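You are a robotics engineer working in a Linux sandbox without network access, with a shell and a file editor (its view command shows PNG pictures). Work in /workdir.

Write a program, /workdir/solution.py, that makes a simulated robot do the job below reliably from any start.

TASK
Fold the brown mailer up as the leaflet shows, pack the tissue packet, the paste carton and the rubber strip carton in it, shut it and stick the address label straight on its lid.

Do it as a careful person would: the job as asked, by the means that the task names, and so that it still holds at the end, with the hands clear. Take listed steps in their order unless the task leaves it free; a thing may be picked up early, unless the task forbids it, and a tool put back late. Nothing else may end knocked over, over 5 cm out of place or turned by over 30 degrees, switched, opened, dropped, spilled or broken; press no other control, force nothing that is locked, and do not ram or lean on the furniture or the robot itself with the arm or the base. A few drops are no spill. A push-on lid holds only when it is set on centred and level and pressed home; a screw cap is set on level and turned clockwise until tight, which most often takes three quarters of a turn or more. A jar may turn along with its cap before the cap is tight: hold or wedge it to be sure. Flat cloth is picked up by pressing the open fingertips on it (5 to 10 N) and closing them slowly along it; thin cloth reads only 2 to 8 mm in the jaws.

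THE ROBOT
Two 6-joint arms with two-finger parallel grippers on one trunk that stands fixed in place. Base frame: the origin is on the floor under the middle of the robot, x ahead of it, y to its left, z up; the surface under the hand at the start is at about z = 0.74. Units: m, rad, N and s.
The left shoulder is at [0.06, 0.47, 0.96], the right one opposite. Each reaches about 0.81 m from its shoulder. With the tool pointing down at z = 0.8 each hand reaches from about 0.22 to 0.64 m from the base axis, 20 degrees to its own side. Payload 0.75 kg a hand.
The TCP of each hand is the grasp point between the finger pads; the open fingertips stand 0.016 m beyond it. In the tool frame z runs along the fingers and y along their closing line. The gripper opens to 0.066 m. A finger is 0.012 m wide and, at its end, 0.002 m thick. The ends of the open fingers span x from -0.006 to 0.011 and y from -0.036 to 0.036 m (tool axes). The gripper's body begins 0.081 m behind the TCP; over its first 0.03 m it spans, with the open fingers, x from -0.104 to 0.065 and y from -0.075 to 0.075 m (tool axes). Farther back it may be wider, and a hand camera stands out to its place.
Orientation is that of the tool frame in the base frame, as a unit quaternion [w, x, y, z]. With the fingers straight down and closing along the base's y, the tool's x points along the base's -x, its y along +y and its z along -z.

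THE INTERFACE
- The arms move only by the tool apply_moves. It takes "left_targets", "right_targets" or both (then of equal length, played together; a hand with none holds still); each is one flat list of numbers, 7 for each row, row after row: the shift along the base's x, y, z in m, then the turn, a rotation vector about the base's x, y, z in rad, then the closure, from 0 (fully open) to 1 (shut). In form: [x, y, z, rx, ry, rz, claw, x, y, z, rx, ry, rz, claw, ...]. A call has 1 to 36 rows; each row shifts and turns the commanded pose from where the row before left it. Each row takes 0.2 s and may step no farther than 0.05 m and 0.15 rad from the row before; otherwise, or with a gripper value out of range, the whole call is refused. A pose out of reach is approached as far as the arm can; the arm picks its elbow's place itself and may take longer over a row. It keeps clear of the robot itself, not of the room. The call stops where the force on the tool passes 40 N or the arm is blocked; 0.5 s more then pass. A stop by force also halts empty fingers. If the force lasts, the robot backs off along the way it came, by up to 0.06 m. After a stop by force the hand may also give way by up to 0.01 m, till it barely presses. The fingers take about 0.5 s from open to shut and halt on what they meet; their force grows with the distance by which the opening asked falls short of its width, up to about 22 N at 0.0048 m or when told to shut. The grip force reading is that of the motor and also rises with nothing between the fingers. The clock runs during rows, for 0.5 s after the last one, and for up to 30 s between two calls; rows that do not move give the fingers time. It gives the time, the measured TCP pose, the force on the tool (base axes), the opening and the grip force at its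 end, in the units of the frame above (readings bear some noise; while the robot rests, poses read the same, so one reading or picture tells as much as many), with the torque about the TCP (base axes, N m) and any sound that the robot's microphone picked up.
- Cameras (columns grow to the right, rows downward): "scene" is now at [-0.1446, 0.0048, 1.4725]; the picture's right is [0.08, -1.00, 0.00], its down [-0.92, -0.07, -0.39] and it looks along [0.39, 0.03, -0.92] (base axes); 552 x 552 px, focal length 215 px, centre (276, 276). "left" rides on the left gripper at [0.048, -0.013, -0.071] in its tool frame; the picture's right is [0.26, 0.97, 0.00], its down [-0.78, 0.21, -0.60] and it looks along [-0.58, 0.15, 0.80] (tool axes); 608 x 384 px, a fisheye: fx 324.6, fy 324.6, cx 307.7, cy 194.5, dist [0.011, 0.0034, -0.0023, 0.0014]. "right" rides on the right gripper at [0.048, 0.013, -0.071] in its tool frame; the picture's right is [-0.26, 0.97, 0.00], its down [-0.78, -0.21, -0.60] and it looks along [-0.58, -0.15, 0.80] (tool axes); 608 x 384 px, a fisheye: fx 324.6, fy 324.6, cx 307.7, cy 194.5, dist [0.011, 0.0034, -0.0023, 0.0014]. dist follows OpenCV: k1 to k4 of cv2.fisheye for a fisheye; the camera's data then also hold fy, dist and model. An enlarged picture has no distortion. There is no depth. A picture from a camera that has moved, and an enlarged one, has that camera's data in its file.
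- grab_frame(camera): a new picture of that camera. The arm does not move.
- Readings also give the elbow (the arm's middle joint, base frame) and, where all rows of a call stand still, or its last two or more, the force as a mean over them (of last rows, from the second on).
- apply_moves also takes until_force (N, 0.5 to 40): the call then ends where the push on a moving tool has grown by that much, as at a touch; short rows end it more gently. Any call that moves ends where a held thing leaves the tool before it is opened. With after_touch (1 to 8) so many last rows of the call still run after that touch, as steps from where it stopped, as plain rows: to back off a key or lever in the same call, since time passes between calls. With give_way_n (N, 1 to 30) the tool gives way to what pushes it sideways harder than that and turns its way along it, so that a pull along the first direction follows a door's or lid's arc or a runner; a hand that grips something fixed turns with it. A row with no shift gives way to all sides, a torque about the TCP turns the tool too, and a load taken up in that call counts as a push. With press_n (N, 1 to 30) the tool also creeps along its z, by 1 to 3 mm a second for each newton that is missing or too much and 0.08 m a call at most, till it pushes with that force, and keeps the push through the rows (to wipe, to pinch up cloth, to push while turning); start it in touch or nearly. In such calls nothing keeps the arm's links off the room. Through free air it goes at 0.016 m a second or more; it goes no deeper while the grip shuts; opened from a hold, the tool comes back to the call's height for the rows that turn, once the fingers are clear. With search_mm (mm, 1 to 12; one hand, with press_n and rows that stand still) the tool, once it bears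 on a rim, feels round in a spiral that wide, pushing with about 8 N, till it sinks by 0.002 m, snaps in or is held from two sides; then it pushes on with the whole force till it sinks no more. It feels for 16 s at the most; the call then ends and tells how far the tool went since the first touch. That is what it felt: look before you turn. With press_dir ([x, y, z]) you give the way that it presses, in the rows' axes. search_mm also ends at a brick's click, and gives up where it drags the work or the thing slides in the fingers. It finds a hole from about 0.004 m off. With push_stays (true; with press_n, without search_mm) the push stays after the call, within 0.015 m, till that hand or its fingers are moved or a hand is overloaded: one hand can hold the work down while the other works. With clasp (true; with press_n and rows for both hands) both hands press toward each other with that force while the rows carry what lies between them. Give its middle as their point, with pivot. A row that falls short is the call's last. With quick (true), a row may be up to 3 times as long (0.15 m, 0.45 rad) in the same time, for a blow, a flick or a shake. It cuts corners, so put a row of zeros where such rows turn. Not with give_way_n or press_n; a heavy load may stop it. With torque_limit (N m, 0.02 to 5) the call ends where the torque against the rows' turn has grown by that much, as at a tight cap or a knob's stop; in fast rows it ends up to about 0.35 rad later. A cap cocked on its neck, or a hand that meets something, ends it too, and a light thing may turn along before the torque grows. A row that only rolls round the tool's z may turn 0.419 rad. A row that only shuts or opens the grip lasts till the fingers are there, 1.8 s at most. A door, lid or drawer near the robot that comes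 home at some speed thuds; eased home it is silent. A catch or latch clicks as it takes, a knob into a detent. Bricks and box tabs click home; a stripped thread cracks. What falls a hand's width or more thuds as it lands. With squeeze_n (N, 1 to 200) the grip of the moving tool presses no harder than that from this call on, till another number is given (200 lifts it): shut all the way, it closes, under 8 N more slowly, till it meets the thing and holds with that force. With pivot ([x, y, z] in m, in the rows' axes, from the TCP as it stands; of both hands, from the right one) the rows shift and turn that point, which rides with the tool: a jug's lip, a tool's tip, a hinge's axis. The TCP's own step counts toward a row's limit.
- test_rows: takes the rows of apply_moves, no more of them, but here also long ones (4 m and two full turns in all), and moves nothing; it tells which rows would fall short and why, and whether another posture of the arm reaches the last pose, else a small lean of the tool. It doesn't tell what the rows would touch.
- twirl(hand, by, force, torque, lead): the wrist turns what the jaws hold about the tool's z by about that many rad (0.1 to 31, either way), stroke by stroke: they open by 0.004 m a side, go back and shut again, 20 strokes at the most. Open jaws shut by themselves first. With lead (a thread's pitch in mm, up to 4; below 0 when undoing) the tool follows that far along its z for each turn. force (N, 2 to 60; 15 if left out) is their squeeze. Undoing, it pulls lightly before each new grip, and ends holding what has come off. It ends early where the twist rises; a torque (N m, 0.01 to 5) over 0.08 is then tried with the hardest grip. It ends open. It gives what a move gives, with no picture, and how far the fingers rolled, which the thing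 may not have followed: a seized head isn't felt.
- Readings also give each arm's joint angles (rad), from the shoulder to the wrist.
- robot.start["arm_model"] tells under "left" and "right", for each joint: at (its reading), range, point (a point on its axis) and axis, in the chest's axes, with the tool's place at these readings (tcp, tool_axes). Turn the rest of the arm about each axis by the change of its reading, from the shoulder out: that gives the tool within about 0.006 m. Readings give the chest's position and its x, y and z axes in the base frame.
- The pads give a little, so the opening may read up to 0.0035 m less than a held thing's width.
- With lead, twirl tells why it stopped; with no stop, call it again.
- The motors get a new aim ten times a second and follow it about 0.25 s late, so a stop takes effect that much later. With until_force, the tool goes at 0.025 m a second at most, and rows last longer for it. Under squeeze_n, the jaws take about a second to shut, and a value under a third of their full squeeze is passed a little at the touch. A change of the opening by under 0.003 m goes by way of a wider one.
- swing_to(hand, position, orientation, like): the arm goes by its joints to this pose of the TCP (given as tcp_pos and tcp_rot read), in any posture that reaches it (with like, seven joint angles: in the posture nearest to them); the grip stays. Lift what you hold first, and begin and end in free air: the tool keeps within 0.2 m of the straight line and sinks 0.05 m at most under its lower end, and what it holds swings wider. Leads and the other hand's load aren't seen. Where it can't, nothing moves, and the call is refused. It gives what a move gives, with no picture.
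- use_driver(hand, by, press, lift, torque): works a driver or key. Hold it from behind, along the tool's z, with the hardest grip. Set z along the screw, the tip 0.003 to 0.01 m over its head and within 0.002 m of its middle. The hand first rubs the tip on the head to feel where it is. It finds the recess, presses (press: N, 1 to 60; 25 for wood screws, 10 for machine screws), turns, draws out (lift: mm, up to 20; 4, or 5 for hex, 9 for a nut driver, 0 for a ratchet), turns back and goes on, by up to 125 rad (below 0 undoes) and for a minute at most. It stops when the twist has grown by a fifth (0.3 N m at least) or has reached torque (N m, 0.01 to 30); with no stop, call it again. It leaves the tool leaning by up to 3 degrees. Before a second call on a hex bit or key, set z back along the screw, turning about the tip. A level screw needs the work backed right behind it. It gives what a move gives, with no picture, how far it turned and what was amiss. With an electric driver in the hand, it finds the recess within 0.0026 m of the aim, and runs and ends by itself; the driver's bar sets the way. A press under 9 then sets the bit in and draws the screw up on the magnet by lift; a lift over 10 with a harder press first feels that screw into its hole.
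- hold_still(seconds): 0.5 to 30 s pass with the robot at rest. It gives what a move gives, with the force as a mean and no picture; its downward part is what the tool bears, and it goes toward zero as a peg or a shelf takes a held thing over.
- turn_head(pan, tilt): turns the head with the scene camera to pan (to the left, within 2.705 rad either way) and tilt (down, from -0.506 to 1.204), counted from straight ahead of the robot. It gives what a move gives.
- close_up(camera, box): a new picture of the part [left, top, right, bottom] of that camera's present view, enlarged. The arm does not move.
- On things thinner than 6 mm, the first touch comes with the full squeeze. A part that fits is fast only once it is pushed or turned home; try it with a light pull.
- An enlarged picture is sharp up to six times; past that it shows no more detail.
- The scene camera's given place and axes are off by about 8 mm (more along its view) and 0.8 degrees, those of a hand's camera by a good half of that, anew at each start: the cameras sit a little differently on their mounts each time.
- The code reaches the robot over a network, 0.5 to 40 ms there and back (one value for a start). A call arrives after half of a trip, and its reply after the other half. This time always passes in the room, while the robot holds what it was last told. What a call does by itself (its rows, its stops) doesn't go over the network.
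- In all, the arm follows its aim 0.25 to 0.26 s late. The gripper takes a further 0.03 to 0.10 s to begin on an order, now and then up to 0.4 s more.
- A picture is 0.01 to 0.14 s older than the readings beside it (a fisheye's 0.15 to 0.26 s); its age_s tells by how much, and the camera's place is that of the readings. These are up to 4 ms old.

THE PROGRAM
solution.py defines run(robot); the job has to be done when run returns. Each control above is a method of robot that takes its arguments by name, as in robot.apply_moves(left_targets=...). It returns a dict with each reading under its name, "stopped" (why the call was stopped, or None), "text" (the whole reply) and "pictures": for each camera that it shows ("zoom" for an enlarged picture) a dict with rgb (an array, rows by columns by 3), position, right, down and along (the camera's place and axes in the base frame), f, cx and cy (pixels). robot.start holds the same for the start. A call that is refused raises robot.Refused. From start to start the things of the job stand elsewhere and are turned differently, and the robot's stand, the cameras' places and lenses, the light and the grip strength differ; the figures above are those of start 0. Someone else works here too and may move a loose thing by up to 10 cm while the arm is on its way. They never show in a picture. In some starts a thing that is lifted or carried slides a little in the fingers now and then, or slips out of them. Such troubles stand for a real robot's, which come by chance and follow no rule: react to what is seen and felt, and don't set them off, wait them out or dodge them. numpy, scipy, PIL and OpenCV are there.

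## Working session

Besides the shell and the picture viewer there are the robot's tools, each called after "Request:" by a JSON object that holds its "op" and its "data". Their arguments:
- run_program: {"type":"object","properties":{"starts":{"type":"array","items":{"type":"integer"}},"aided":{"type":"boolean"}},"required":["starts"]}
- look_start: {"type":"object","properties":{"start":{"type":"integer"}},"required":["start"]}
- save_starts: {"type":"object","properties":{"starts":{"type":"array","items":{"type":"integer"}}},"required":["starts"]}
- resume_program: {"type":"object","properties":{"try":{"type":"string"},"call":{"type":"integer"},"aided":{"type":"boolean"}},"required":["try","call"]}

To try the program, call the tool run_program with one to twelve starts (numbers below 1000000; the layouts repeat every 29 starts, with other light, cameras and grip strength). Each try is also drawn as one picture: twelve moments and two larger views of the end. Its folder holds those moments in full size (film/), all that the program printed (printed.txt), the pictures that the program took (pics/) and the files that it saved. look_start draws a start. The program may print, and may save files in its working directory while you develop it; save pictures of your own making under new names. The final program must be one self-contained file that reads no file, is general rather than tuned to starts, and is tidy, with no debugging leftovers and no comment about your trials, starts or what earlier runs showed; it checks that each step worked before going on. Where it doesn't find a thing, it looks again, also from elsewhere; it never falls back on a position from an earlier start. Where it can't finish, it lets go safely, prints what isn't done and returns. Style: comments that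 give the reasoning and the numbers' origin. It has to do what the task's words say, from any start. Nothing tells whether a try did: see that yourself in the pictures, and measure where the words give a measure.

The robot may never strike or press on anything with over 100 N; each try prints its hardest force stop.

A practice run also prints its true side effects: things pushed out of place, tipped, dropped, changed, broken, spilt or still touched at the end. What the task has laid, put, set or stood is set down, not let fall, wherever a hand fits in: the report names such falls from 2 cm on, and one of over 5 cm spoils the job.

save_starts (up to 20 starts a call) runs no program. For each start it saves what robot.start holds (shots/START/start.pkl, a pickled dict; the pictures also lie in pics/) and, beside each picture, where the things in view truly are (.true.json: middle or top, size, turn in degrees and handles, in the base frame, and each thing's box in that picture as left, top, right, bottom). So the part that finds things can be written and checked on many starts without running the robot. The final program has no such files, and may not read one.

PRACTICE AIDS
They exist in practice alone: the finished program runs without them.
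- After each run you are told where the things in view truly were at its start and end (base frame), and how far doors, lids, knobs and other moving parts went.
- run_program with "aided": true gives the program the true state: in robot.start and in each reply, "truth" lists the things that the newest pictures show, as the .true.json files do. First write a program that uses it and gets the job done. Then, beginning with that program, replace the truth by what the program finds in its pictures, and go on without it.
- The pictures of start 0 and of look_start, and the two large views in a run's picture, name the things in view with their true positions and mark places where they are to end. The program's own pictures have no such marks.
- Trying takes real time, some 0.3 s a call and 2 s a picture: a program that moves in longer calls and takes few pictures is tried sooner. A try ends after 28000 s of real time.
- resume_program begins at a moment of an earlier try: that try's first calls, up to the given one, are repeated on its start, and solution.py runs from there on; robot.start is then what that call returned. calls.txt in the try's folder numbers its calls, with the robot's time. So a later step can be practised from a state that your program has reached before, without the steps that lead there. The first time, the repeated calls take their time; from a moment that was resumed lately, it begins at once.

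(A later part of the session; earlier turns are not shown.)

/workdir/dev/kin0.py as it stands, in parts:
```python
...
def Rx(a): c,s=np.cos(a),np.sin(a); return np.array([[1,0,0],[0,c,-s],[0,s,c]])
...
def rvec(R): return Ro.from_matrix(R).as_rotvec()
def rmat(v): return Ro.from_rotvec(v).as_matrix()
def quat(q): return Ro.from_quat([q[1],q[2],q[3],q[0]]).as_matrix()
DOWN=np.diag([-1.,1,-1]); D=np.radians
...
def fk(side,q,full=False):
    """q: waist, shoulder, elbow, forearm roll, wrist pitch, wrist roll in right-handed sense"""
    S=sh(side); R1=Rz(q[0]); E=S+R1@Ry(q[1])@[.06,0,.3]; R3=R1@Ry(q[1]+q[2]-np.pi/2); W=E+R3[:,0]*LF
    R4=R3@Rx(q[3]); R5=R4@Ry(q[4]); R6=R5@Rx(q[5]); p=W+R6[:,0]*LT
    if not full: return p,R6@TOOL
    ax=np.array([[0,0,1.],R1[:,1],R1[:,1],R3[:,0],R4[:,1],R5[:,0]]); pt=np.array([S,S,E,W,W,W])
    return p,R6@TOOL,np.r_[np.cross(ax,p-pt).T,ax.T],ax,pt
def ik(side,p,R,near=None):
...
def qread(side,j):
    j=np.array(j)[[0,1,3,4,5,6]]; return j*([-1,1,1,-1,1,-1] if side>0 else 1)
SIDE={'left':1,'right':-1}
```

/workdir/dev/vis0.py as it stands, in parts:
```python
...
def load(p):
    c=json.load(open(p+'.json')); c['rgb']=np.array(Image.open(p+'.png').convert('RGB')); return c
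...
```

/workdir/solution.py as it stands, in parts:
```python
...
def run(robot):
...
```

```bash
cd /workdir; cat > /tmp/t.py <<'E'
import sys,pickle; sys.path.insert(0,'dev')
from kin0 import *
from scipy.optimize import least_squares
np.set_printoptions(precision=3,suppress=True,linewidth=200)
for run in('005_start13','005_start21'):
  c,log=pickle.load(open(f'runs/{run}/log.pkl','rb'))
  for h,s in SIDE.items():
    L=[e for e in log if e['h']==h]
    Q=np.array([qread(s,e['r'][h+'_joint angles']) for e in L])
    Q=np.array([ik(s,np.array(e['r'][h+'_tcp_pos']),quat(e['r'][h+'_tcp_rot']),q) for e,q in zip(L,Q)])*0+Q
    F=np.array([e['r'][h+'_mean force'] for e in L]); M=np.array([e['r'][h+'_moment'] for e in L])
    FK=[fk(s,q,True) for q in Q]
    lag=np.array([ik(s,e['p'],e['R'],q)-q for e,q in zip(L,Q)])
    Ji=np.array([np.linalg.inv(f[2]) for f in FK])
    # candidates for torque
    tW=np.array([np.cross(f[3][:3],f[4][3]-f[4][:3])@Fi for f,Fi in zip(FK,F)])
    tT=np.array([f[2][:3].T@Fi for f,Fi in zip(FK,F)])
    tM=np.array([f[2][3:].T@Mi for f,Mi in zip(FK,M)])
    print(run,h)
    for j in range(6):
        out=[]
        for name,t in (('W',tW),('T',tT),('M',tM)):
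            if j>=t.shape[1]: continue
            X=np.c_[t[:,j],np.ones(len(L))]; k=np.linalg.lstsq(X,lag[:,j],rcond=None)[0]
            out.append('%s 1/k %.4f off %.4f res %.4f'%(name,k[0],k[1],np.std(X@k-lag[:,j])))
        print('  ',j,'sd %.4f'%lag[:,j].std(),out)
    if run.endswith('13') and s<0:
        for k in range(1,20): print((Q[k]-Q[k-1]).round(2),(lag[k]*1000).round(0),tW[k].round(1),tM[k].round(2))
E
python3 /tmp/t.py
```

```text
005_start13 left
   0 sd 0.0049 ['W 1/k -0.0032 off 0.0018 res 0.0048', 'T 1/k 0.0006 off 0.0017 res 0.0048', 'M 1/k -0.0044 off 0.0016 res 0.0048']
   1 sd 0.0161 ['W 1/k -0.0072 off -0.0066 res 0.0062', 'T 1/k 0.0018 off -0.0162 res 0.0158', 'M 1/k -0.0182 off -0.0150 res 0.0150']
   2 sd 0.0114 ['W 1/k -0.0047 off -0.0083 res 0.0083', 'T 1/k -0.0019 off -0.0087 res 0.0082', 'M 1/k 0.0109 off -0.0086 res 0.0108']
   3 sd 0.0150 ['T 1/k 0.0047 off -0.0006 res 0.0149', 'M 1/k 0.0181 off -0.0005 res 0.0149']
   4 sd 0.0097 ['T 1/k 0.0005 off 0.0086 res 0.0096', 'M 1/k -0.0065 off 0.0085 res 0.0094']
   5 sd 0.0128 ['T 1/k -0.0000 off 0.0012 res 0.0128', 'M 1/k -0.0242 off 0.0012 res 0.0128']
005_start13 right
   0 sd 0.0074 ['W 1/k -0.0049 off 0.0056 res 0.0072', 'T 1/k -0.0022 off 0.0056 res 0.0072', 'M 1/k 0.0047 off 0.0054 res 0.0073']
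   1 sd 0.0186 ['W 1/k -0.0080 off 0.0036 res 0.0064', 'T 1/k -0.0028 off -0.0013 res 0.0181', 'M 1/k -0.0280 off -0.0028 res 0.0166']
   2 sd 0.0142 ['W 1/k -0.0046 off -0.0011 res 0.0124', 'T 1/k -0.0021 off -0.0017 res 0.0120', 'M 1/k 0.0137 off -0.0017 res 0.0136']
   3 sd 0.0236 ['T 1/k 0.0025 off -0.0029 res 0.0236', 'M 1/k -0.0405 off -0.0037 res 0.0234']
   4 sd 0.0179 ['T 1/k 0.0027 off -0.0149 res 0.0169', 'M 1/k -0.0116 off -0.0153 res 0.0175']
   5 sd 0.0234 ['T 1/k 0.0000 off 0.0065 res 0.0234', 'M 1/k 0.1023 off 0.0084 res 0.0228']
[ 0.33  0.74 -0.64 -0.01 -0.18  1.51] [ -6.  15. -14.  19.  -8. -11.] [-0.2 -1.5  1.7] [-0.01 -0.33 -0.33  0.11 -0.33  0.02]
[ 0.    0.    0.01  0.   -0.01  0.  ] [ -4.  11.   0.  19. -17. -10.] [-0.2 -1.7 -1.6] [-0.01  0.35  0.35  0.08  0.35  0.01]
[-0.01  0.    0.    0.    0.   -0.  ] [-10.  12.  -9.  19.  -9. -17.] [ 0.4 -1.4  1.5] [-0.03 -0.3  -0.3   0.05 -0.3   0.03]
[ 0.    0.01 -0.03  0.    0.02  0.  ] [ -4.  15. -12.  19.  -9. -10.] [-0.4 -1.7  1.9] [ 0.01 -0.33 -0.33  0.09 -0.33 -0.  ]
[ 0.01  0.    0.02  0.   -0.    0.02] [ -3.  -9.   2.  18. -16. -10.] [-0.1  0.5 -1.6] [0.   0.3  0.3  0.07 0.3  0.  ]
[ 0.07 -0.03  0.08 -0.17 -0.07  0.31] [ -7. -30.   3.  24. -20. -15.] [-0.2  3.5 -1.4] [-0.03  0.35  0.35  0.08  0.35 -0.02]
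[-0.03 -0.2   0.46 -0.27 -0.52 -1.87] [  6. -13.  -8. -36.   1.  34.] [ 0.3  3.3 -1.3] [-0.1   0.33  0.33 -0.06  0.37 -0.04]
[-0.06  0.19 -0.45  0.8   0.46  1.29] [-12.  17.  -3.  31.  -8. -22.] [ 0.1 -2.3 -0.9] [ 0.16  0.26  0.26 -0.12  0.29 -0.09]
[-0.01  0.02 -0.01 -0.37 -0.04 -0.81] [ -2.   2. -15.  -1.   4.  -4.] [ 0.5 -0.  -1.6] [-0.09  0.4   0.4   0.13  0.4   0.1 ]
[ 0.    0.    0.01 -0.   -0.02  0.  ] [  2.  12. -12.  -1.   2.   4.] [-0.3 -1.1 -1.6] [-0.01  0.36  0.36  0.07  0.36  0.02]
[ 0.    0.    0.01  0.   -0.    0.  ] [  0.   2. -12.  -1.   2.   2.] [-0.2  0.3 -1.5] [-0.03  0.39  0.39  0.06  0.39  0.03]
[-0.   -0.   -0.01  0.    0.02 -0.  ] [ -3.  -3. -25.   1.   9.  -5.] [0.4 1.8 2.1] [-0.02 -0.38 -0.38  0.01 -0.38  0.03]
[ 0.    0.    0.01  0.   -0.01  0.  ] [ -0. -13. -13.   1.   3.  -1.] [ 0.1  2.3 -1.5] [-0.02  0.34  0.34  0.03  0.34  0.02]
[ 0.03 -0.25  0.67  1.83 -0.62 -2.57] [  9. -19.   1.  49. -14. -42.] [ 0.3  3.1 -1.4] [-0.12  0.09  0.09 -0.12 -0.35 -0.11]
[-0.13 -0.07 -0.29 -1.34  0.47  2.04] [ -1.   9. -27. -13.   8.   7.] [0.3 1.1 1.9] [-0.16 -0.3  -0.3   0.06 -0.34  0.04]
[-0.03  0.17 -0.24  0.    0.34  1.47] [ -7.  18.  -4.  27.  -4. -22.] [ 0.3 -1.7  1.7] [-0.03 -0.19 -0.19 -0.13 -0.22 -0.05]
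[ 0.12  0.04  0.06 -0.44 -0.28 -2.59] [  9. -32.  27. -35. -48.  34.] [ 0.2  3.2 -1.4] [-0.01  0.36  0.36 -0.01  0.35  0.01]
[ 0.   -0.01  0.01  0.   -0.01  0.  ] [ 12. -33.  28. -36. -49.  38.] [-0.1  3.3 -1.4] [-0.04  0.39  0.39  0.05  0.39  0.05]
[ 0.01  0.    0.01  0.   -0.02  0.  ] [ 13. -23.  23. -38. -47.  43.] [-0.2  2.2 -1.6] [0.   0.36 0.36 0.08 0.36 0.02]
005_start21 left
   0 sd 0.0044 ['W 1/k -0.0067 off 0.0006 res 0.0040', 'T 1/k 0.0001 off 0.0006 res 0.0044', 'M 1/k 0.0028 off 0.0006 res 0.0044']
   1 sd 0.0171 ['W 1/k -0.0079 off -0.0044 res 0.0060', 'T 1/k 0.0019 off -0.0129 res 0.0168', 'M 1/k -0.0269 off -0.0132 res 0.0154']
   2 sd 0.0137 ['W 1/k -0.0052 off -0.0127 res 0.0102', 'T 1/k -0.0023 off -0.0132 res 0.0093', 'M 1/k 0.0219 off -0.0122 res 0.0123']
   3 sd 0.0130 ['T 1/k 0.0060 off -0.0024 res 0.0127', 'M 1/k 0.0240 off -0.0017 res 0.0128']
   4 sd 0.0098 ['T 1/k 0.0011 off 0.0096 res 0.0091', 'M 1/k -0.0137 off 0.0087 res 0.0087']
   5 sd 0.0130 ['T 1/k -0.0000 off 0.0013 res 0.0130', 'M 1/k -0.0331 off 0.0010 res 0.0128']
005_start21 right
   0 sd 0.0082 ['W 1/k -0.0053 off 0.0067 res 0.0081', 'T 1/k -0.0026 off 0.0069 res 0.0079', 'M 1/k 0.0081 off 0.0065 res 0.0082']
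   1 sd 0.0190 ['W 1/k -0.0082 off 0.0057 res 0.0077', 'T 1/k -0.0003 off -0.0008 res 0.0190', 'M 1/k -0.0257 off -0.0004 res 0.0169']
   2 sd 0.0165 ['W 1/k -0.0051 off 0.0002 res 0.0138', 'T 1/k -0.0024 off -0.0004 res 0.0134', 'M 1/k 0.0174 off -0.0006 res 0.0155']
   3 sd 0.0258 ['T 1/k -0.0002 off -0.0056 res 0.0258', 'M 1/k -0.0600 off -0.0060 res 0.0253']
   4 sd 0.0210 ['T 1/k 0.0032 off -0.0164 res 0.0194', 'M 1/k -0.0164 off -0.0166 res 0.0202']
   5 sd 0.0251 ['T 1/k 0.0000 off 0.0086 res 0.0251', 'M 1/k 0.1435 off 0.0101 res 0.0242']
```

```bash
cd /workdir; cat > /tmp/t.py <<'E'
import sys,pickle; sys.path.insert(0,'dev')
from kin0 import *
from scipy.optimize import least_squares
np.set_printoptions(precision=3,suppress=True,linewidth=200)
for run in('005_start13','005_start21'):
  c,log=pickle.load(open(f'runs/{run}/log.pkl','rb'))
  for h,s in SIDE.items():
    L=[e for e in log if e['h']==h]
    Q=np.array([qread(s,e['r'][h+'_joint angles']) for e in L])
    F=np.array([e['r'][h+'_mean force'] for e in L]); M=np.array([e['r'][h+'_moment'] for e in L])
    FK=[fk(s,q,True) for q in Q]
    tW=np.array([np.cross(f[3][:3],f[4][3]-f[4][:3])@Fi for f,Fi in zip(FK,F)])
    tM=np.array([f[2][3:].T@Mi for f,Mi in zip(FK,M)])
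    tau=np.c_[tW,tM[:,3:]]
    def G(f):
        ax,pt=f[3],f[4]; g=np.array([0,0,-9.81]); ms=[(0.8,(pt[1]+pt[2])/2,2),(0.9,(pt[2]+pt[3])/2,4),(0.8,pt[3]+f[1][:,2]*0.09,6)]
        return np.array([sum(m*np.cross(p-pt[j],g)@ax[j] for m,p,n in ms if j<n) for j in range(6)])
    Gs=np.array([G(f) for f in FK])
    def lagf(x): return np.array([ik(s,e['p']+x[:3],e['R']@rmat(x[3:6]),q)-q for e,q in zip(L,Q)])
    def res(x):
        return (lagf(x)+tau*x[6:12]+Gs*x[12:18]).ravel()
    o=least_squares(res,np.zeros(18),loss='soft_l1',f_scale=0.002,x_scale=0.01)
    r=o.fun.reshape(-1,6)
    print(run,h,'off',o.x[:6]*1000,'1/k',o.x[6:12]*1000,'g',o.x[12:]*1000,'res',r.std(0)*1000)
    lag=lagf(o.x); dQ=np.r_[np.zeros((1,6)),np.diff(Q,axis=0)]
    for j in range(6):
        print('   ',j,'lag+',np.percentile(lag[dQ[:,j]>0.05,j],[10,50,90])*1000,'lag-',np.percentile(lag[dQ[:,j]<-0.05,j],[10,50,90])*1000,'tau',np.median(tau[dQ[:,j]>0.05,j]).round(2),np.median(tau[dQ[:,j]<-0.05,j]).round(2))
    if run.endswith('13') and s<0:
        for k in range(1,20): print((Q[k]-Q[k-1]).round(2),(lag[k]*1000).round(0),tau[k].round(2),(r[k]*1000).round(0))
E
python3 /tmp/t.py
```

```text
005_start13 left off [ -0.057  -0.444   5.888  13.882 -14.302   0.959] 1/k [  4.943   8.58    3.954  14.71    9.474 -14.328] g [-114.659    2.724    0.304   21.8     -9.397    0.   ] res [2.252 3.39  7.281 5.009 4.564 6.63 ]
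    0 lag+ [-0.402  2.306  4.261] lag- [-4.742 -2.394  0.418] tau -0.22 0.3
    1 lag+ [-14.552  -6.812  -3.86 ] lag- [-49.623 -42.631 -26.577] tau -1.64 2.99
    2 lag+ [-6.06   4.635 11.75 ] lag- [-17.573 -10.765  -0.782] tau -1.45 1.83
    3 lag+ [-2.094  2.49   5.941] lag- [-13.316  -5.285  11.292] tau -0.1 0.09
    4 lag+ [1.533 5.364 8.037] lag- [-6.052 -1.747  5.199] tau -0.42 0.37
    5 lag+ [-6.797  3.352 10.658] lag- [-8.837 -1.924  4.81 ] tau -0.02 -0.01
005_start13 right off [  1.814  -0.374  11.694 -19.295 -11.517  -1.344] 1/k [ 7.455  7.838  3.277 16.409 11.331 13.756] g [-101.465    2.625    1.649   13.385    0.919    0.   ] res [3.17  3.433 4.73  5.041 3.691 8.131]
    0 lag+ [-2.526 -0.915  4.017] lag- [-7.134 -1.877  1.878] tau -0.15 0.26
    1 lag+ [-8.217 -5.303 -3.87 ] lag- [-44.826 -41.149 -26.835] tau -1.8 3.14
    2 lag+ [-6.464  0.729  3.637] lag- [-17.851 -11.846  -5.921] tau -1.35 1.68
    3 lag+ [-0.912  5.147 17.844] lag- [-4.179  0.514  3.831] tau -0.1 0.06
    4 lag+ [-3.926  1.087  9.298] lag- [-8.621  0.985  5.55 ] tau -0.32 0.34
    5 lag+ [0.16  3.646 8.781] lag- [-20.596  -5.862   4.059] tau -0.03 -0.05
[ 0.33  0.74 -0.64 -0.01 -0.18  1.51] [ -1.  -5. -18.  -3.   6.   2.] [-0.21 -1.54  1.67  0.11 -0.33  0.02] [-3.  4. -7. -1.  2.  2.]
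[ 0.    0.    0.01  0.   -0.01  0.  ] [  0. -10.  -3.  -3.  -4.   3.] [-0.21 -1.68 -1.62  0.08  0.35  0.01] [-2. -1. -3. -2. -0.  4.]
[-0.01  0.    0.    0.    0.   -0.  ] [ -5.  -9. -12.  -2.   4.  -4.] [ 0.35 -1.43  1.48  0.05 -0.3   0.03] [-3.  1. -2. -2.  0. -4.]
[ 0.    0.01 -0.03  0.    0.02  0.  ] [  0.  -5. -16.  -3.   4.   2.] [-0.4  -1.65  1.86  0.09 -0.33 -0.  ] [-3.  3. -4. -2. -0.  2.]
[ 0.01  0.    0.02  0.   -0.    0.02] [  1. -29.  -3.  -4.  -2.   3.] [-0.08  0.49 -1.58  0.07  0.3   0.  ] [ 1. -4. -2. -3.  1.  3.]
[ 0.07 -0.03  0.08 -0.17 -0.07  0.31] [ -2. -47.  -7.   0.   2.  -3.] [-0.19  3.49 -1.37  0.08  0.35 -0.02] [-3.  2. -6.  3.  6. -3.]
[-0.03 -0.2   0.46 -0.27 -0.52 -1.87] [ -7. -41.  -7.  13.   1. -27.] [ 0.3   3.26 -1.34 -0.06  0.37 -0.04] [ -5.   2.  -6.  13.   5. -27.]
[-0.06  0.19 -0.45  0.8   0.46  1.29] [-8. -7. -4.  5. -2.  2.] [ 0.07 -2.31 -0.89 -0.12  0.29 -0.09] [-7. -4. -1.  1.  2.  1.]
[-0.01  0.02 -0.01 -0.37 -0.04 -0.81] [ -6. -26.  -5.   1.  -1. -10.] [ 0.46 -0.02 -1.63  0.13  0.4   0.1 ] [-3. -4. -5.  3.  3. -9.]
[ 0.    0.    0.01 -0.   -0.02  0.  ] [ -2. -16.  -1.   1.  -3.  -2.] [-0.31 -1.07 -1.61  0.07  0.36  0.02] [-4. -3. -1.  2.  1. -2.]
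[ 0.    0.    0.01  0.   -0.    0.  ] [ -4. -26.  -2.   1.  -3.  -4.] [-0.19  0.26 -1.55  0.06  0.39  0.03] [-5. -3. -1.  2.  1. -4.]
[-0.   -0.   -0.01  0.    0.02 -0.  ] [ -7. -30. -15.   3.   5. -11.] [ 0.45  1.84  2.07  0.01 -0.38  0.03] [ -3.   6.  -3.   4.   0. -11.]
[ 0.    0.    0.01  0.   -0.01  0.  ] [ -4. -40.  -4.   2.  -2.  -7.] [ 0.06  2.3  -1.46  0.03  0.34  0.02] [-3. -1. -3.  3.  2. -7.]
[ 0.03 -0.25  0.67  1.83 -0.62 -2.57] [ -4. -43.  -0.  -3.   7.   5.] [ 0.27  3.15 -1.41 -0.12 -0.35 -0.11] [-2. -2. -0. -7.  3.  3.]
[-0.13 -0.07 -0.29 -1.34  0.47  2.04] [ -7. -15. -27.  -5.  13.   3.] [ 0.31  1.06  1.91  0.06 -0.34  0.04] [ -5.  10. -15.  -7.   9.   3.]
[-0.03  0.17 -0.24  0.    0.34  1.47] [ -3.  -5. -15.   1.   9.   6.] [ 0.34 -1.68  1.68 -0.13 -0.22 -0.05] [-0.  1. -4. -4.  7.  5.]
[ 0.12  0.04  0.06 -0.44 -0.28 -2.59] [ -5. -48.   9.  -1. -12.  -3.] [ 0.19  3.24 -1.43 -0.01  0.35  0.01] [-3. -4. 10. -1. -8. -3.]
[ 0.   -0.01  0.01  0.   -0.01  0.  ] [ -1. -49.  11.  -2. -13.  -0.] [-0.08  3.3  -1.45  0.05  0.39  0.05] [-2. -4. 11. -1. -8.  1.]
[ 0.01  0.    0.01  0.   -0.02  0.  ] [ -0. -40.   6.  -3. -12.   4.] [-0.18  2.17 -1.55  0.08  0.36  0.02] [-2. -4.  6. -2. -7.  5.]
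005_start21 left off [ -1.21    1.223   6.799  10.521 -13.516   2.292] 1/k [ 7.456  8.628  4.489 16.436 13.365  8.982] g [119.159   3.497  -1.56    9.431   8.399   0.   ] res [2.349 3.595 7.155 2.874 3.874 4.932]
    0 lag+ [-2.092  1.407  5.045] lag- [-5.384 -3.52   0.544] tau -0.21 0.19
    1 lag+ [-22.891 -15.461  -9.431] lag- [-57.455 -44.929 -32.188] tau -1.6 2.98
    2 lag+ [-3.762 10.518 14.556] lag- [-14.975  -3.116  10.797] tau -1.42 2.0
    3 lag+ [-3.334 -1.164  7.301] lag- [-6.795 -1.848  1.208] tau -0.1 0.09
    4 lag+ [-1.98   5.704 11.852] lag- [-5.797 -2.734  8.889] tau -0.36 -0.02
    5 lag+ [-3.684  0.851  7.467] lag- [-8.207 -1.08   4.509] tau -0.02 -0.03
005_start21 right off [  1.847  -0.367  12.767 -22.946 -11.903  -0.711] 1/k [  8.12    7.979   3.86   32.172  13.222 -11.188] g [-512.465    2.629    1.272   13.792    7.884    0.   ] res [3.058 3.745 4.646 3.769 4.163 6.208]
    0 lag+ [-1.867  2.342  4.654] lag- [-6.986 -2.414  1.081] tau -0.11 0.27
    1 lag+ [-8.564 -6.37  -3.154] lag- [-42.555 -40.76  -29.883] tau -1.8 3.06
    2 lag+ [-2.459  1.713  9.632] lag- [-17.032  -9.154  -4.203] tau -1.6 2.17
    3 lag+ [ 1.72   5.932 11.103] lag- [-5.169 -3.027  7.364] tau -0.07 0.08
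    4 lag+ [-6.349  3.212  8.356] lag- [-15.226  -3.926   6.133] tau -0.39 0.26
    5 lag+ [-2.621  2.688  7.747] lag- [-10.057  -3.279   2.011] tau -0.01 -0.03
```

```bash
cd /workdir; cat > solution.py <<'E'
import sys; sys.path.insert(0,'/workdir/dev')
from kin0 import *
import pickle
def run(robot):
    r=robot.start; h='right'; s=-1
    cmd=[np.array(r[h+'_tcp_pos']),quat(r[h+'_tcp_rot'])]
    c=np.array({t['name']:t for t in r['truth']}['brown mailer']['centre'])
    log=[]
    def go(p,R,g=1,extra=2,v=0.03,tag='',**kw):
        p0,R0=cmd; d=np.array(p)-p0; rv=rvec(R@R0.T)
        n=int(max(1,np.ceil(np.linalg.norm(d)/v),np.ceil(np.linalg.norm(rv)/0.12)))
        rows=(list(d/n)+list(rv/n)+[g])*n+[0,0,0,0,0,0,g]*extra
        r=robot.apply_moves(**{h+'_targets':[float(x) for x in rows]},**kw)
        cmd[:]=[np.array(p),R]
        log.append(dict(tag=tag,p=np.array(p),R=R,r={k:v for k,v in r.items() if k not in('truth',)}))
        return r
    R=Rx(D(30))@DOWN; p=c+[0,-0.05,0.1]
    go(p,R)
    for ax in (2,0,1):
        for sg in (1,-1,-1,1):
            for k in range(10):
                p=p+np.eye(3)[ax]*sg*0.003; go(p,R,tag='ax%d'%ax)
    for k in range(3): go(p,R,tag='rest',extra=10)
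    p=p-[0,0,0.06]; go(p,R)
    for k in range(22):
        p=p-[0,0,0.003]; go(p,R,tag='press')
    for k in range(22):
        p=p+[0,0,0.003]; go(p,R,tag='unpress')
    go(p-[0,0,0.07],R,v=0.004,extra=0,tag='until',until_force=4)
    p=cmd[0]
    for k in range(3): go(p,R,tag='rest')
    for k in range(10):
        p=p+[0,0,0.003]; go(p,R,tag='unpress')
    pickle.dump((c,log),open('log.pkl','wb'))
E
```

```text
(no output)
```

Request:
{"op": "run_program", "data": {"starts": [13], "aided": true}}

```text
start 13: the program ran to its end; ended at 215 s after 183 calls; force stops 1, the hardest at 40 N; side effects: none; picture: runs/006_start13/film.png
truly, at the start (base frame, m): brown mailer middle [0.341, -0.026, 0.75], turned -90.0 degrees; tissue packet middle [0.413, 0.273, 0.757], turned 120.0 degrees; brown mailer inside top [0.345, -0.026, 0.752], turned -90.0 degrees; paste carton middle [0.302, 0.379, 0.758], turned -155.0 degrees; rubber strip carton middle [0.531, 0.151, 0.757], turned -98.0 degrees; address label middle [0.411, -0.346, 0.824], turned -90.0 degrees; brown mailer right outer wall middle [0.34, -0.148, 0.75], turned to 0.0 degrees (shut 90.0, open 0.0); brown mailer right back ear middle [0.415, -0.137, 0.75], turned to 0.0 degrees (shut 90.0, open 0.0); brown mailer right wall top middle [0.339, -0.181, 0.75], turned to -0.0 degrees (shut 90.0, open 0.0); brown mailer right front ear middle [0.265, -0.136, 0.75], turned to -0.0 degrees (shut 90.0, open 0.0); brown mailer back wall middle [0.417, -0.026, 0.75], turned to -0.0 degrees (shut 90.0, open 0.0); brown mailer front wall middle [0.264, -0.025, 0.75], turned to 0.0 degrees (shut 90.0, open 0.0); packing board middle [0.413, -0.026, 0.744], turned -90.0 degrees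; brown mailer right inner wall middle [0.339, -0.212, 0.75], turned to -0.0 degrees (shut 90.0, open 0.0); brown mailer left inner wall middle [0.342, 0.16, 0.75], turned to -0.0 degrees (shut 90.0, open 0.0); brown mailer left wall top middle [0.342, 0.129, 0.75], turned to -0.0 degrees (shut 90.0, open 0.0)
truly, at the end (base frame, m): brown mailer middle [0.341, -0.025, 0.75], turned -90.0 degrees; tissue packet middle [0.413, 0.273, 0.757], turned 120.0 degrees; brown mailer inside top [0.345, -0.025, 0.752], turned -90.0 degrees; paste carton middle [0.302, 0.379, 0.758], turned -155.0 degrees; rubber strip carton middle [0.531, 0.151, 0.757], turned -98.0 degrees; address label middle [0.411, -0.346, 0.824], turned -90.0 degrees; brown mailer right outer wall middle [0.34, -0.148, 0.751], turned to 0.0 degrees (shut 90.0, open 0.0); brown mailer front wall middle [0.265, -0.025, 0.751], turned to 0.0 degrees (shut 90.0, open 0.0); brown mailer right front ear middle [0.265, -0.135, 0.751], turned to 0.0 degrees (shut 90.0, open 0.0); brown mailer back wall middle [0.418, -0.026, 0.75], turned to 0.0 degrees (shut 90.0, open 0.0); packing board middle [0.413, -0.026, 0.744], turned -90.0 degrees; brown mailer right back ear middle [0.415, -0.136, 0.751], turned to 0.0 degrees (shut 90.0, open 0.0); brown mailer right wall top middle [0.34, -0.18, 0.751], turned to -0.0 degrees (shut 90.0, open 0.0); brown mailer right inner wall middle [0.34, -0.212, 0.751], turned to -0.0 degrees (shut 90.0, open 0.0); brown mailer right lid wing middle [0.491, -0.129, 0.75], turned to 0.0 degrees (shut 90.0, open 0.0); brown mailer lid middle [0.492, -0.027, 0.75], turned to -0.0 degrees (shut 90.0, open 0.0)
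truly, parts that move: brown mailer right outer wall turns from 90 (shut) to 0 (open) degrees: 0 at the start, 0 to 0 on the way, 0 at the end; brown mailer right back ear turns from 90 (shut) to 0 (open) degrees: 0 at the start, 0 to 0 on the way, 0 at the end; brown mailer right wall top turns from 90 (shut) to 0 (open) degrees: -0 at the start, -0 to -0 on the way, -0 at the end; brown mailer right front ear turns from 90 (shut) to 0 (open) degrees: -0 at the start, -0 to -0 on the way, 0 at the end; brown mailer back wall turns from 90 (shut) to 0 (open) degrees: -0 at the start, -0 to -0 on the way, 0 at the end; brown mailer front wall turns from 90 (shut) to 0 (open) degrees: 0 at the start, 0 to 0 on the way, 0 at the end; brown mailer right inner wall turns from 90 (shut) to 0 (open) degrees: -0 at the start, -0 to -0 on the way, -0 at the end; brown mailer left inner wall turns from 90 (shut) to 0 (open) degrees: -0 at the start, -0 to -0 on the way, -0 at the end
```

```bash
cd /workdir; cat > /tmp/t.py <<'E'
import sys,pickle,glob; sys.path.insert(0,'dev')
from kin0 import *
np.set_printoptions(precision=2,suppress=True,linewidth=200)
c,L=pickle.load(open(sorted(glob.glob('runs/*'))[-1]+'/log.pkl','rb')); h='right'; s=-1
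for i,e in enumerate(L):
    r=e['r']; q=qread(s,r[h+'_joint angles']); f=fk(s,q,True)
    F=np.array(r.get(h+'_mean force',r[h+'_wrist_force'])); M=np.array(r[h+'_moment'])
    tau=np.r_[np.cross(f[3][:3],f[4][3]-f[4][:3])@F,(f[2][3:].T@M)[3:]]
    lag=ik(s,e['p'],e['R'],q)-q
    if (i<81 and i%2==0) or (i>120 and (i%2==0 or i>167)): print(i,e['tag'],'z %.4f'%r[h+'_tcp_pos'][2],((np.array(r[h+'_tcp_pos'])-e['p'])*1000).round(1),(lag*1000).round().astype(int),tau.round(1),F.round(0),r['stopped'] or '')
E
python3 /tmp/t.py
```

```text
0  z 0.8589 [-2.7 -1.6  8.9] [  0  27 -17  -5   0   1] [ 0.2 -1.9 -1.4 -0.1  0.3 -0.1] [0. 1. 5.] 
2 ax2 z 0.8578 [-3.1 -3.6  1.8] [  0  15 -21  -9   6   4] [ 0.1  0.   0.7  0.1 -0.3  0.1] [-2. -2. -1.] 
4 ax2 z 0.8571 [-4.7 -5.6 -4.9] [  0   3 -25 -10   7   6] [ 0.3  1.4  1.8  0.1 -0.3  0.1] [-3. -3. -4.] 
6 ax2 z 0.8586 [-5.4 -5.8 -9.4] [  2  -6 -24  -9   5   5] [ 0.4  2.6  2.1  0.1 -0.3  0.1] [-2. -1. -7.] 
8 ax2 z 0.8608 [ -4.6  -5.7 -13.2] [  2 -16 -19  -6   7   0] [ 0.1  3.6  2.   0.1 -0.4  0. ] [ 0.  1. -9.] 
10 ax2 z 0.8669 [ -4.1  -5.3 -13.1] [  2 -17 -18  -4   6  -1] [ 0.1  3.8  2.1  0.1 -0.3  0. ] [ 0.  1. -9.] 
12 ax2 z 0.8682 [-3.1 -3.8 -5.8] [  2  -4 -12  -1  -1  -7] [-0.2  2.  -1.1 -0.1  0.3 -0.1] [ 7.  7. -3.] 
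14 ax2 z 0.8684 [-2.2 -2.5  0.4] [  0   8 -10  -3   0  -2] [-0.   0.  -1.6 -0.1  0.4 -0. ] [5. 5. 1.] 
16 ax2 z 0.8683 [-1.2 -1.3  6.3] [ 0 19 -9 -3 -2 -6] [-0.2 -1.5 -1.6 -0.1  0.3 -0.1] [3. 2. 4.] 
18 ax2 z 0.8644 [-0.9 -1.5  8.4] [  0  24 -11  -3  -1  -3] [-0.1 -2.1 -1.6 -0.   0.3  0. ] [1. 1. 5.] 
20 ax2 z 0.8581 [-0.7 -1.   8.1] [ 0 22 -9 -1 -1 -8] [-0.2 -2.1 -1.2 -0.1  0.3 -0.1] [ 1. -0.  5.] 
22 ax2 z 0.8525 [-0.9 -1.1  8.5] [  0  25 -12  -2   1  -4] [-0.4 -2.2 -1.6 -0.1  0.4 -0. ] [2. 0. 6.] 
24 ax2 z 0.8471 [-0.6 -0.7  9.1] [ 0 25 -9 -2 -1 -5] [-0.1 -2.1 -1.7 -0.1  0.3 -0.1] [2. 1. 6.] 
26 ax2 z 0.8409 [-1.2 -1.1  8.9] [  0  26 -13  -5  -1   0] [-0.  -2.2 -1.6 -0.1  0.3 -0. ] [1. 1. 6.] 
28 ax2 z 0.8347 [-1.1 -0.7  8.7] [  0  25 -12  -6   1  -1] [-0.2 -2.2 -1.7 -0.1  0.3 -0.1] [2. 1. 6.] 
30 ax2 z 0.8291 [-1.1 -1.2  9.1] [  0  27 -13  -5  -1  -2] [-0.1 -2.2 -1.4 -0.1  0.3 -0. ] [1. 1. 6.] 
32 ax2 z 0.8279 [-2.  -2.5  1.9] [  0  13 -15 -11   8   6] [ 0.1  0.3 -0.3  0.  -0.3  0. ] [ 1.  2. -0.] 
34 ax2 z 0.8267 [-3.8 -4.5 -5.3] [  0   0 -20 -10   9   5] [ 0.   1.9  0.4  0.  -0.4  0. ] [ 2.  2. -5.] 
36 ax2 z 0.8263 [ -5.7  -6.4 -11.7] [  0 -11 -21  -9   8   6] [ 0.   3.5  1.3  0.  -0.3  0. ] [ 2.  2. -8.] 
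38 ax2 z 0.8313 [ -6.   -6.6 -12.7] [  0 -14 -24  -9  10   3] [ 0.   3.7  1.7  0.  -0.3  0. ] [ 1.  1. -9.] 
40 ax2 z 0.8372 [ -6.2  -6.6 -12.8] [  0 -15 -24  -8   7   5] [ 0.2  3.8  2.1  0.  -0.3  0. ] [-0.  0. -9.] 
42 ax0 z 0.8421 [-5.8 -5.8 -7.9] [  0  -2 -25  -9   6   2] [ 0.3  2.   1.7  0.1 -0.3  0.1] [-2. -1. -5.] 
44 ax0 z 0.8476 [-5.5 -4.1 -2.4] [ -2   9 -25  -9   7  -1] [ 0.3  0.8  2.   0.1 -0.3  0.1] [-5. -4. -3.] 
46 ax0 z 0.8535 [-4.6 -2.4  3.5] [ -3  20 -24  -7   6  -3] [ 0.4 -1.   2.   0.1 -0.3  0.1] [-9. -7.  1.] 
48 ax0 z 0.8551 [-3.7 -2.5  5.1] [ -3  22 -23  -9   7  -2] [ 0.3 -1.7  1.8  0.1 -0.3  0.1] [-10.  -8.   2.] 
50 ax0 z 0.8556 [-3.7 -2.8  5.6] [  1  23 -23  -8   7   0] [ 0.3 -1.6  1.6  0.  -0.2  0. ] [-9. -8.  2.] 
52 ax0 z 0.8526 [-0.9 -3.4  2.6] [  4  12 -13  -6   0   2] [-0.4 -0.6 -1.6 -0.1  0.3 -0.1] [5. 3. 2.] 
54 ax0 z 0.8472 [-1.6 -4.6 -2.8] [  6   1 -13  -6  -1   4] [-0.3  0.9 -1.6 -0.1  0.3 -0.1] [ 7.  6. -1.] 
56 ax0 z 0.8418 [-2.8 -5.3 -8.2] [  5  -8 -14  -5   0   6] [-0.3  2.3 -1.5 -0.1  0.4 -0.1] [10.  8. -4.] 
58 ax0 z 0.8391 [ -2.9  -5.6 -10.9] [  6 -16 -13  -5   1   9] [-0.4  3.2 -1.5 -0.1  0.4 -0.1] [11. 10. -6.] 
60 ax0 z 0.8400 [ -2.8  -5.5 -10. ] [  5 -15 -12  -5   0   6] [-0.6  3.2 -1.5 -0.1  0.4 -0.1] [11. 10. -6.] 
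62 ax0 z 0.8409 [-2.8 -3.9 -9.1] [  2 -16  -5  -3  -3   1] [-0.5  3.3 -1.3 -0.   0.3 -0. ] [11. 10. -6.] 
64 ax0 z 0.8401 [-2.7 -4.9 -9.9] [  3 -15 -11  -2   0   2] [-0.4  3.1 -1.5 -0.1  0.4 -0.1] [10. 10. -6.] 
66 ax0 z 0.8408 [-2.5 -5.  -9.2] [  3 -13  -9  -2   0   1] [-0.4  3.2 -1.4 -0.2  0.4 -0.1] [10. 10. -6.] 
68 ax0 z 0.8420 [-3.2 -4.7 -8. ] [  3 -11  -9   1  -3  -1] [-0.4  3.  -1.5 -0.1  0.3 -0.1] [10. 10. -6.] 
70 ax0 z 0.8422 [-2.8 -4.2 -7.8] [  2 -11  -8   0  -3  -2] [-0.4  3.2 -1.5 -0.   0.4 -0. ] [10. 10. -6.] 
72 ax0 z 0.8439 [-5.5 -4.6 -6.1] [ -4  -1 -20  -1   4  -7] [ 0.5  2.1  2.   0.1 -0.4  0.1] [-3. -2. -6.] 
74 ax0 z 0.8486 [-5.3 -4.  -1.4] [ -4   9 -21  -2   5 -10] [ 0.4  0.7  1.8  0.1 -0.3  0.1] [-5. -4. -3.] 
76 ax0 z 0.8532 [-3.8 -3.   3.2] [ -3  19 -21  -6   7  -5] [ 0.4 -1.   1.9  0.1 -0.3  0.1] [-8. -7.  1.] 
78 ax0 z 0.8546 [-4.4 -2.7  4.6] [ -3  22 -23  -8   9  -3] [ 0.4 -1.7  1.8  0.1 -0.3  0.2] [-9. -8.  2.] 
80 ax0 z 0.8550 [-3.9 -2.8  5. ] [ -2  24 -24 -10   9  -1] [ 0.5 -1.7  1.8  0.2 -0.3  0.2] [-9. -8.  2.] 
122 rest z 0.8552 [-2.  -3.1  5.2] [  2  22 -21  -8   6   5] [-0.2 -1.4  1.2  0.1 -0.1  0. ] [-6. -7.  2.] 
124  z 0.7982 [-0.7 -0.9  8.2] [  2  24 -13 -13   0   8] [ 0.1 -2.  -1.5 -0.1  0.4 -0.1] [1. 2. 5.] 
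126 press z 0.7924 [-1.1 -1.6  8.4] [  2  26 -18 -14   0  11] [-0.1 -2.2 -1.6 -0.1  0.4 -0.1] [2. 1. 5.] 
128 press z 0.7868 [-1.2 -1.6  8.8] [  2  27 -20 -17   3  11] [-0.1 -2.3 -1.3 -0.1  0.4 -0.1] [1. 0. 6.] 
130 press z 0.7805 [-1.7 -2.1  8.5] [  2  28 -22 -17   3  10] [-0.4 -2.1 -1.2 -0.1  0.4 -0. ] [ 1. -0.  5.] 
132 press z 0.7745 [-2.1 -2.4  8.5] [  2  30 -23 -21   3  16] [-0.3 -2.  -1.1 -0.1  0.4 -0. ] [ 1. -0.  5.] 
134 press z 0.7679 [-3.  -3.   7.9] [  2  30 -27 -18   2  12] [-0.4 -2.5  0.1 -0.1  0.3 -0.1] [-3. -5.  7.] 
136 press z 0.7673 [-2.2 -1.6 13.3] [  2  40 -27 -19  -5  12] [-0.7 -5.2 -0.1 -0.1  0.5 -0.1] [-6. -8. 13.] 
138 press z 0.7671 [-1.6 -0.5 19.1] [  3  52 -29 -20 -10  13] [-1.3 -8.5 -0.2 -0.   0.6 -0. ] [ -9. -14.  22.] 
140 press z 0.7669 [-0.5  1.1 24.9] [  3  66 -31 -23 -13  16] [ -1.3 -11.   -0.3  -0.    0.7  -0. ] [-12. -17.  29.] 
142 press z 0.7707 [ 1.6  5.  34.7] [  3  84 -32 -43 -15  37] [-0.2 -1.7 -1.4 -0.1  0.4 -0.1] [2. 2. 4.] 
144 press z 0.7678 [ 1.5  5.3 37.8] [  3  93 -38 -40 -18  33] [-0.3 -3.1 -0.6 -0.1  0.4 -0.1] [-2. -3.  8.] 
146 press z 0.7675 [ 2.3  6.3 43.5] [  5 105 -40 -45 -24  37] [-0.6 -6.9 -0.1 -0.1  0.4 -0. ] [ -8. -11.  18.] 
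148 unpress z 0.7673 [ 2.4  5.9 37.3] [  5  90 -36 -61 -18  44] [ 0.1 -3.3 -0.8  0.2  0.2  0.2] [-2. -2.  8.] 
150 unpress z 0.7676 [ 2.2  5.5 31.6] [  3  75 -28 -57 -12  39] [ 0.6 -0.5 -1.   0.2 -0.2  0.1] [1. 4. 1.] 
152 unpress z 0.7677 [ 1.5  3.8 25.7] [  3  63 -25 -49  -8  39] [ 0.7  1.6 -1.1  0.1 -0.4  0.1] [ 4.  7. -4.] 
154 unpress z 0.7682 [-0.2  2.  20.2] [  3  50 -24 -39 -12  34] [ 0.4  3.  -0.8  0.1 -0.4  0.1] [ 6.  8. -8.] 
156 unpress z 0.7704 [-1.7  0.3 16.4] [  3  43 -26 -42 -10  38] [ 0.3  4.  -0.7  0.  -0.4  0. ] [  7.   9. -11.] 
158 unpress z 0.7758 [-1.7 -0.1 15.8] [  3  44 -25 -38  -9  31] [ 0.1  3.8 -0.1  0.1 -0.4  0. ] [  6.   6. -10.] 
160 unpress z 0.7818 [-1.7  0.1 15.8] [  3  42 -23 -37 -10  32] [ 0.2  3.9 -0.3  0.1 -0.4  0.1] [  6.   7. -10.] 
162 unpress z 0.7873 [-1.9 -0.4 15.3] [  5  42 -22 -32 -11  25] [ 0.2  3.8  0.7  0.  -0.4  0. ] [  3.   4. -10.] 
164 unpress z 0.7926 [-2.2 -0.7 14.6] [  5  40 -21 -33 -11  27] [ 0.2  3.7  0.8  0.1 -0.3  0.1] [ 3.  4. -9.] 
166 unpress z 0.7989 [-2.2 -0.6 14.9] [  5  40 -21 -28 -12  23] [ 0.1  3.6  0.9  0.1 -0.3  0. ] [ 3.  3. -9.] 
168 unpress z 0.8042 [-2.3 -0.8 14.2] [  5  38 -20 -28 -13  22] [ 0.2  3.6  1.2  0.1 -0.3  0.1] [ 1.  2. -9.] 
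169 until z 0.8049 [ 1.   2.1 84.9] [   5  219  -45  214  -84 -246] [ 0.2  0.5  0.9  0.1 -0.3  0.1] [-2. -2. -1.] stopped in row 6 (right hand): the force on the tool changed by as much as was asked; the commanded pose now lies on the row's line, as far along as the tool got
170 rest z 0.8050 [ 0.9  2.1 85. ] [   5  219  -45  214  -84 -247] [-0.   0.7  0.3 -0.  -0.2 -0. ] [ 0.  0. -2.] 
171 rest z 0.8050 [ 0.9  2.2 85. ] [   5  219  -45  214  -84 -247] [ 0.   0.6  0.1 -0.1 -0.2 -0. ] [ 1.  1. -1.] 
172 rest z 0.8051 [ 0.8  2.2 85.1] [   5  219  -45  214  -84 -247] [ 0.   0.7  0.  -0.  -0.2 -0. ] [ 1.  1. -2.] 
173 unpress z 0.8043 [ 0.2  1.1 81.3] [   5  211  -42  215  -86 -251] [ 0.1  1.7  0.3  0.  -0.3  0. ] [ 2.  2. -4.] 
174 unpress z 0.8039 [-1.2  0.3 77.9] [   3  202  -40  218  -88 -254] [-0.   2.7  0.7  0.1 -0.4  0. ] [ 2.  2. -7.] 
175 unpress z 0.8037 [-2.2 -0.2 74.7] [   3  196  -38  215  -90 -252] [ 0.   3.6  1.2  0.1 -0.4  0.1] [ 2.  2. -9.] 
176 unpress z 0.8060 [-2.6 -0.4 74. ] [   3  193  -37  211  -92 -246] [ 0.2  3.8  0.9  0.1 -0.4  0.1] [ 3.  4. -9.] 
177 unpress z 0.8088 [-2.7 -0.5 73.8] [   3  192  -35  209  -95 -243] [ 0.2  3.8  1.2  0.  -0.4  0. ] [ 2.  3. -9.] 
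178 unpress z 0.8113 [-2.9 -0.7 73.3] [   3  189  -31  209  -97 -243] [ 0.2  3.7  1.4  0.1 -0.3  0.1] [ 1.  2. -9.] 
179 unpress z 0.8143 [-2.7 -0.5 73.3] [   3  188  -30  204  -98 -239] [ 0.3  3.6  1.3  0.1 -0.3  0. ] [ 1.  2. -9.] 
180 unpress z 0.8170 [-2.9 -0.8 73. ] [   3  187  -28  202 -100 -237] [ 0.3  3.8  1.6  0.1 -0.4  0.1] [ 1.  2. -9.] 
181 unpress z 0.8195 [-3.1 -1.3 72.5] [   3  186  -25  202 -103 -240] [ 0.   3.8  1.8  0.1 -0.3  0.1] [ 1.  1. -9.] 
182 unpress z 0.8237 [-2.8 -0.9 73.7] [   3  187  -23  198 -107 -235] [ 0.3  3.8  1.5  0.1 -0.3  0.1] [ 1.  2. -9.] 
```

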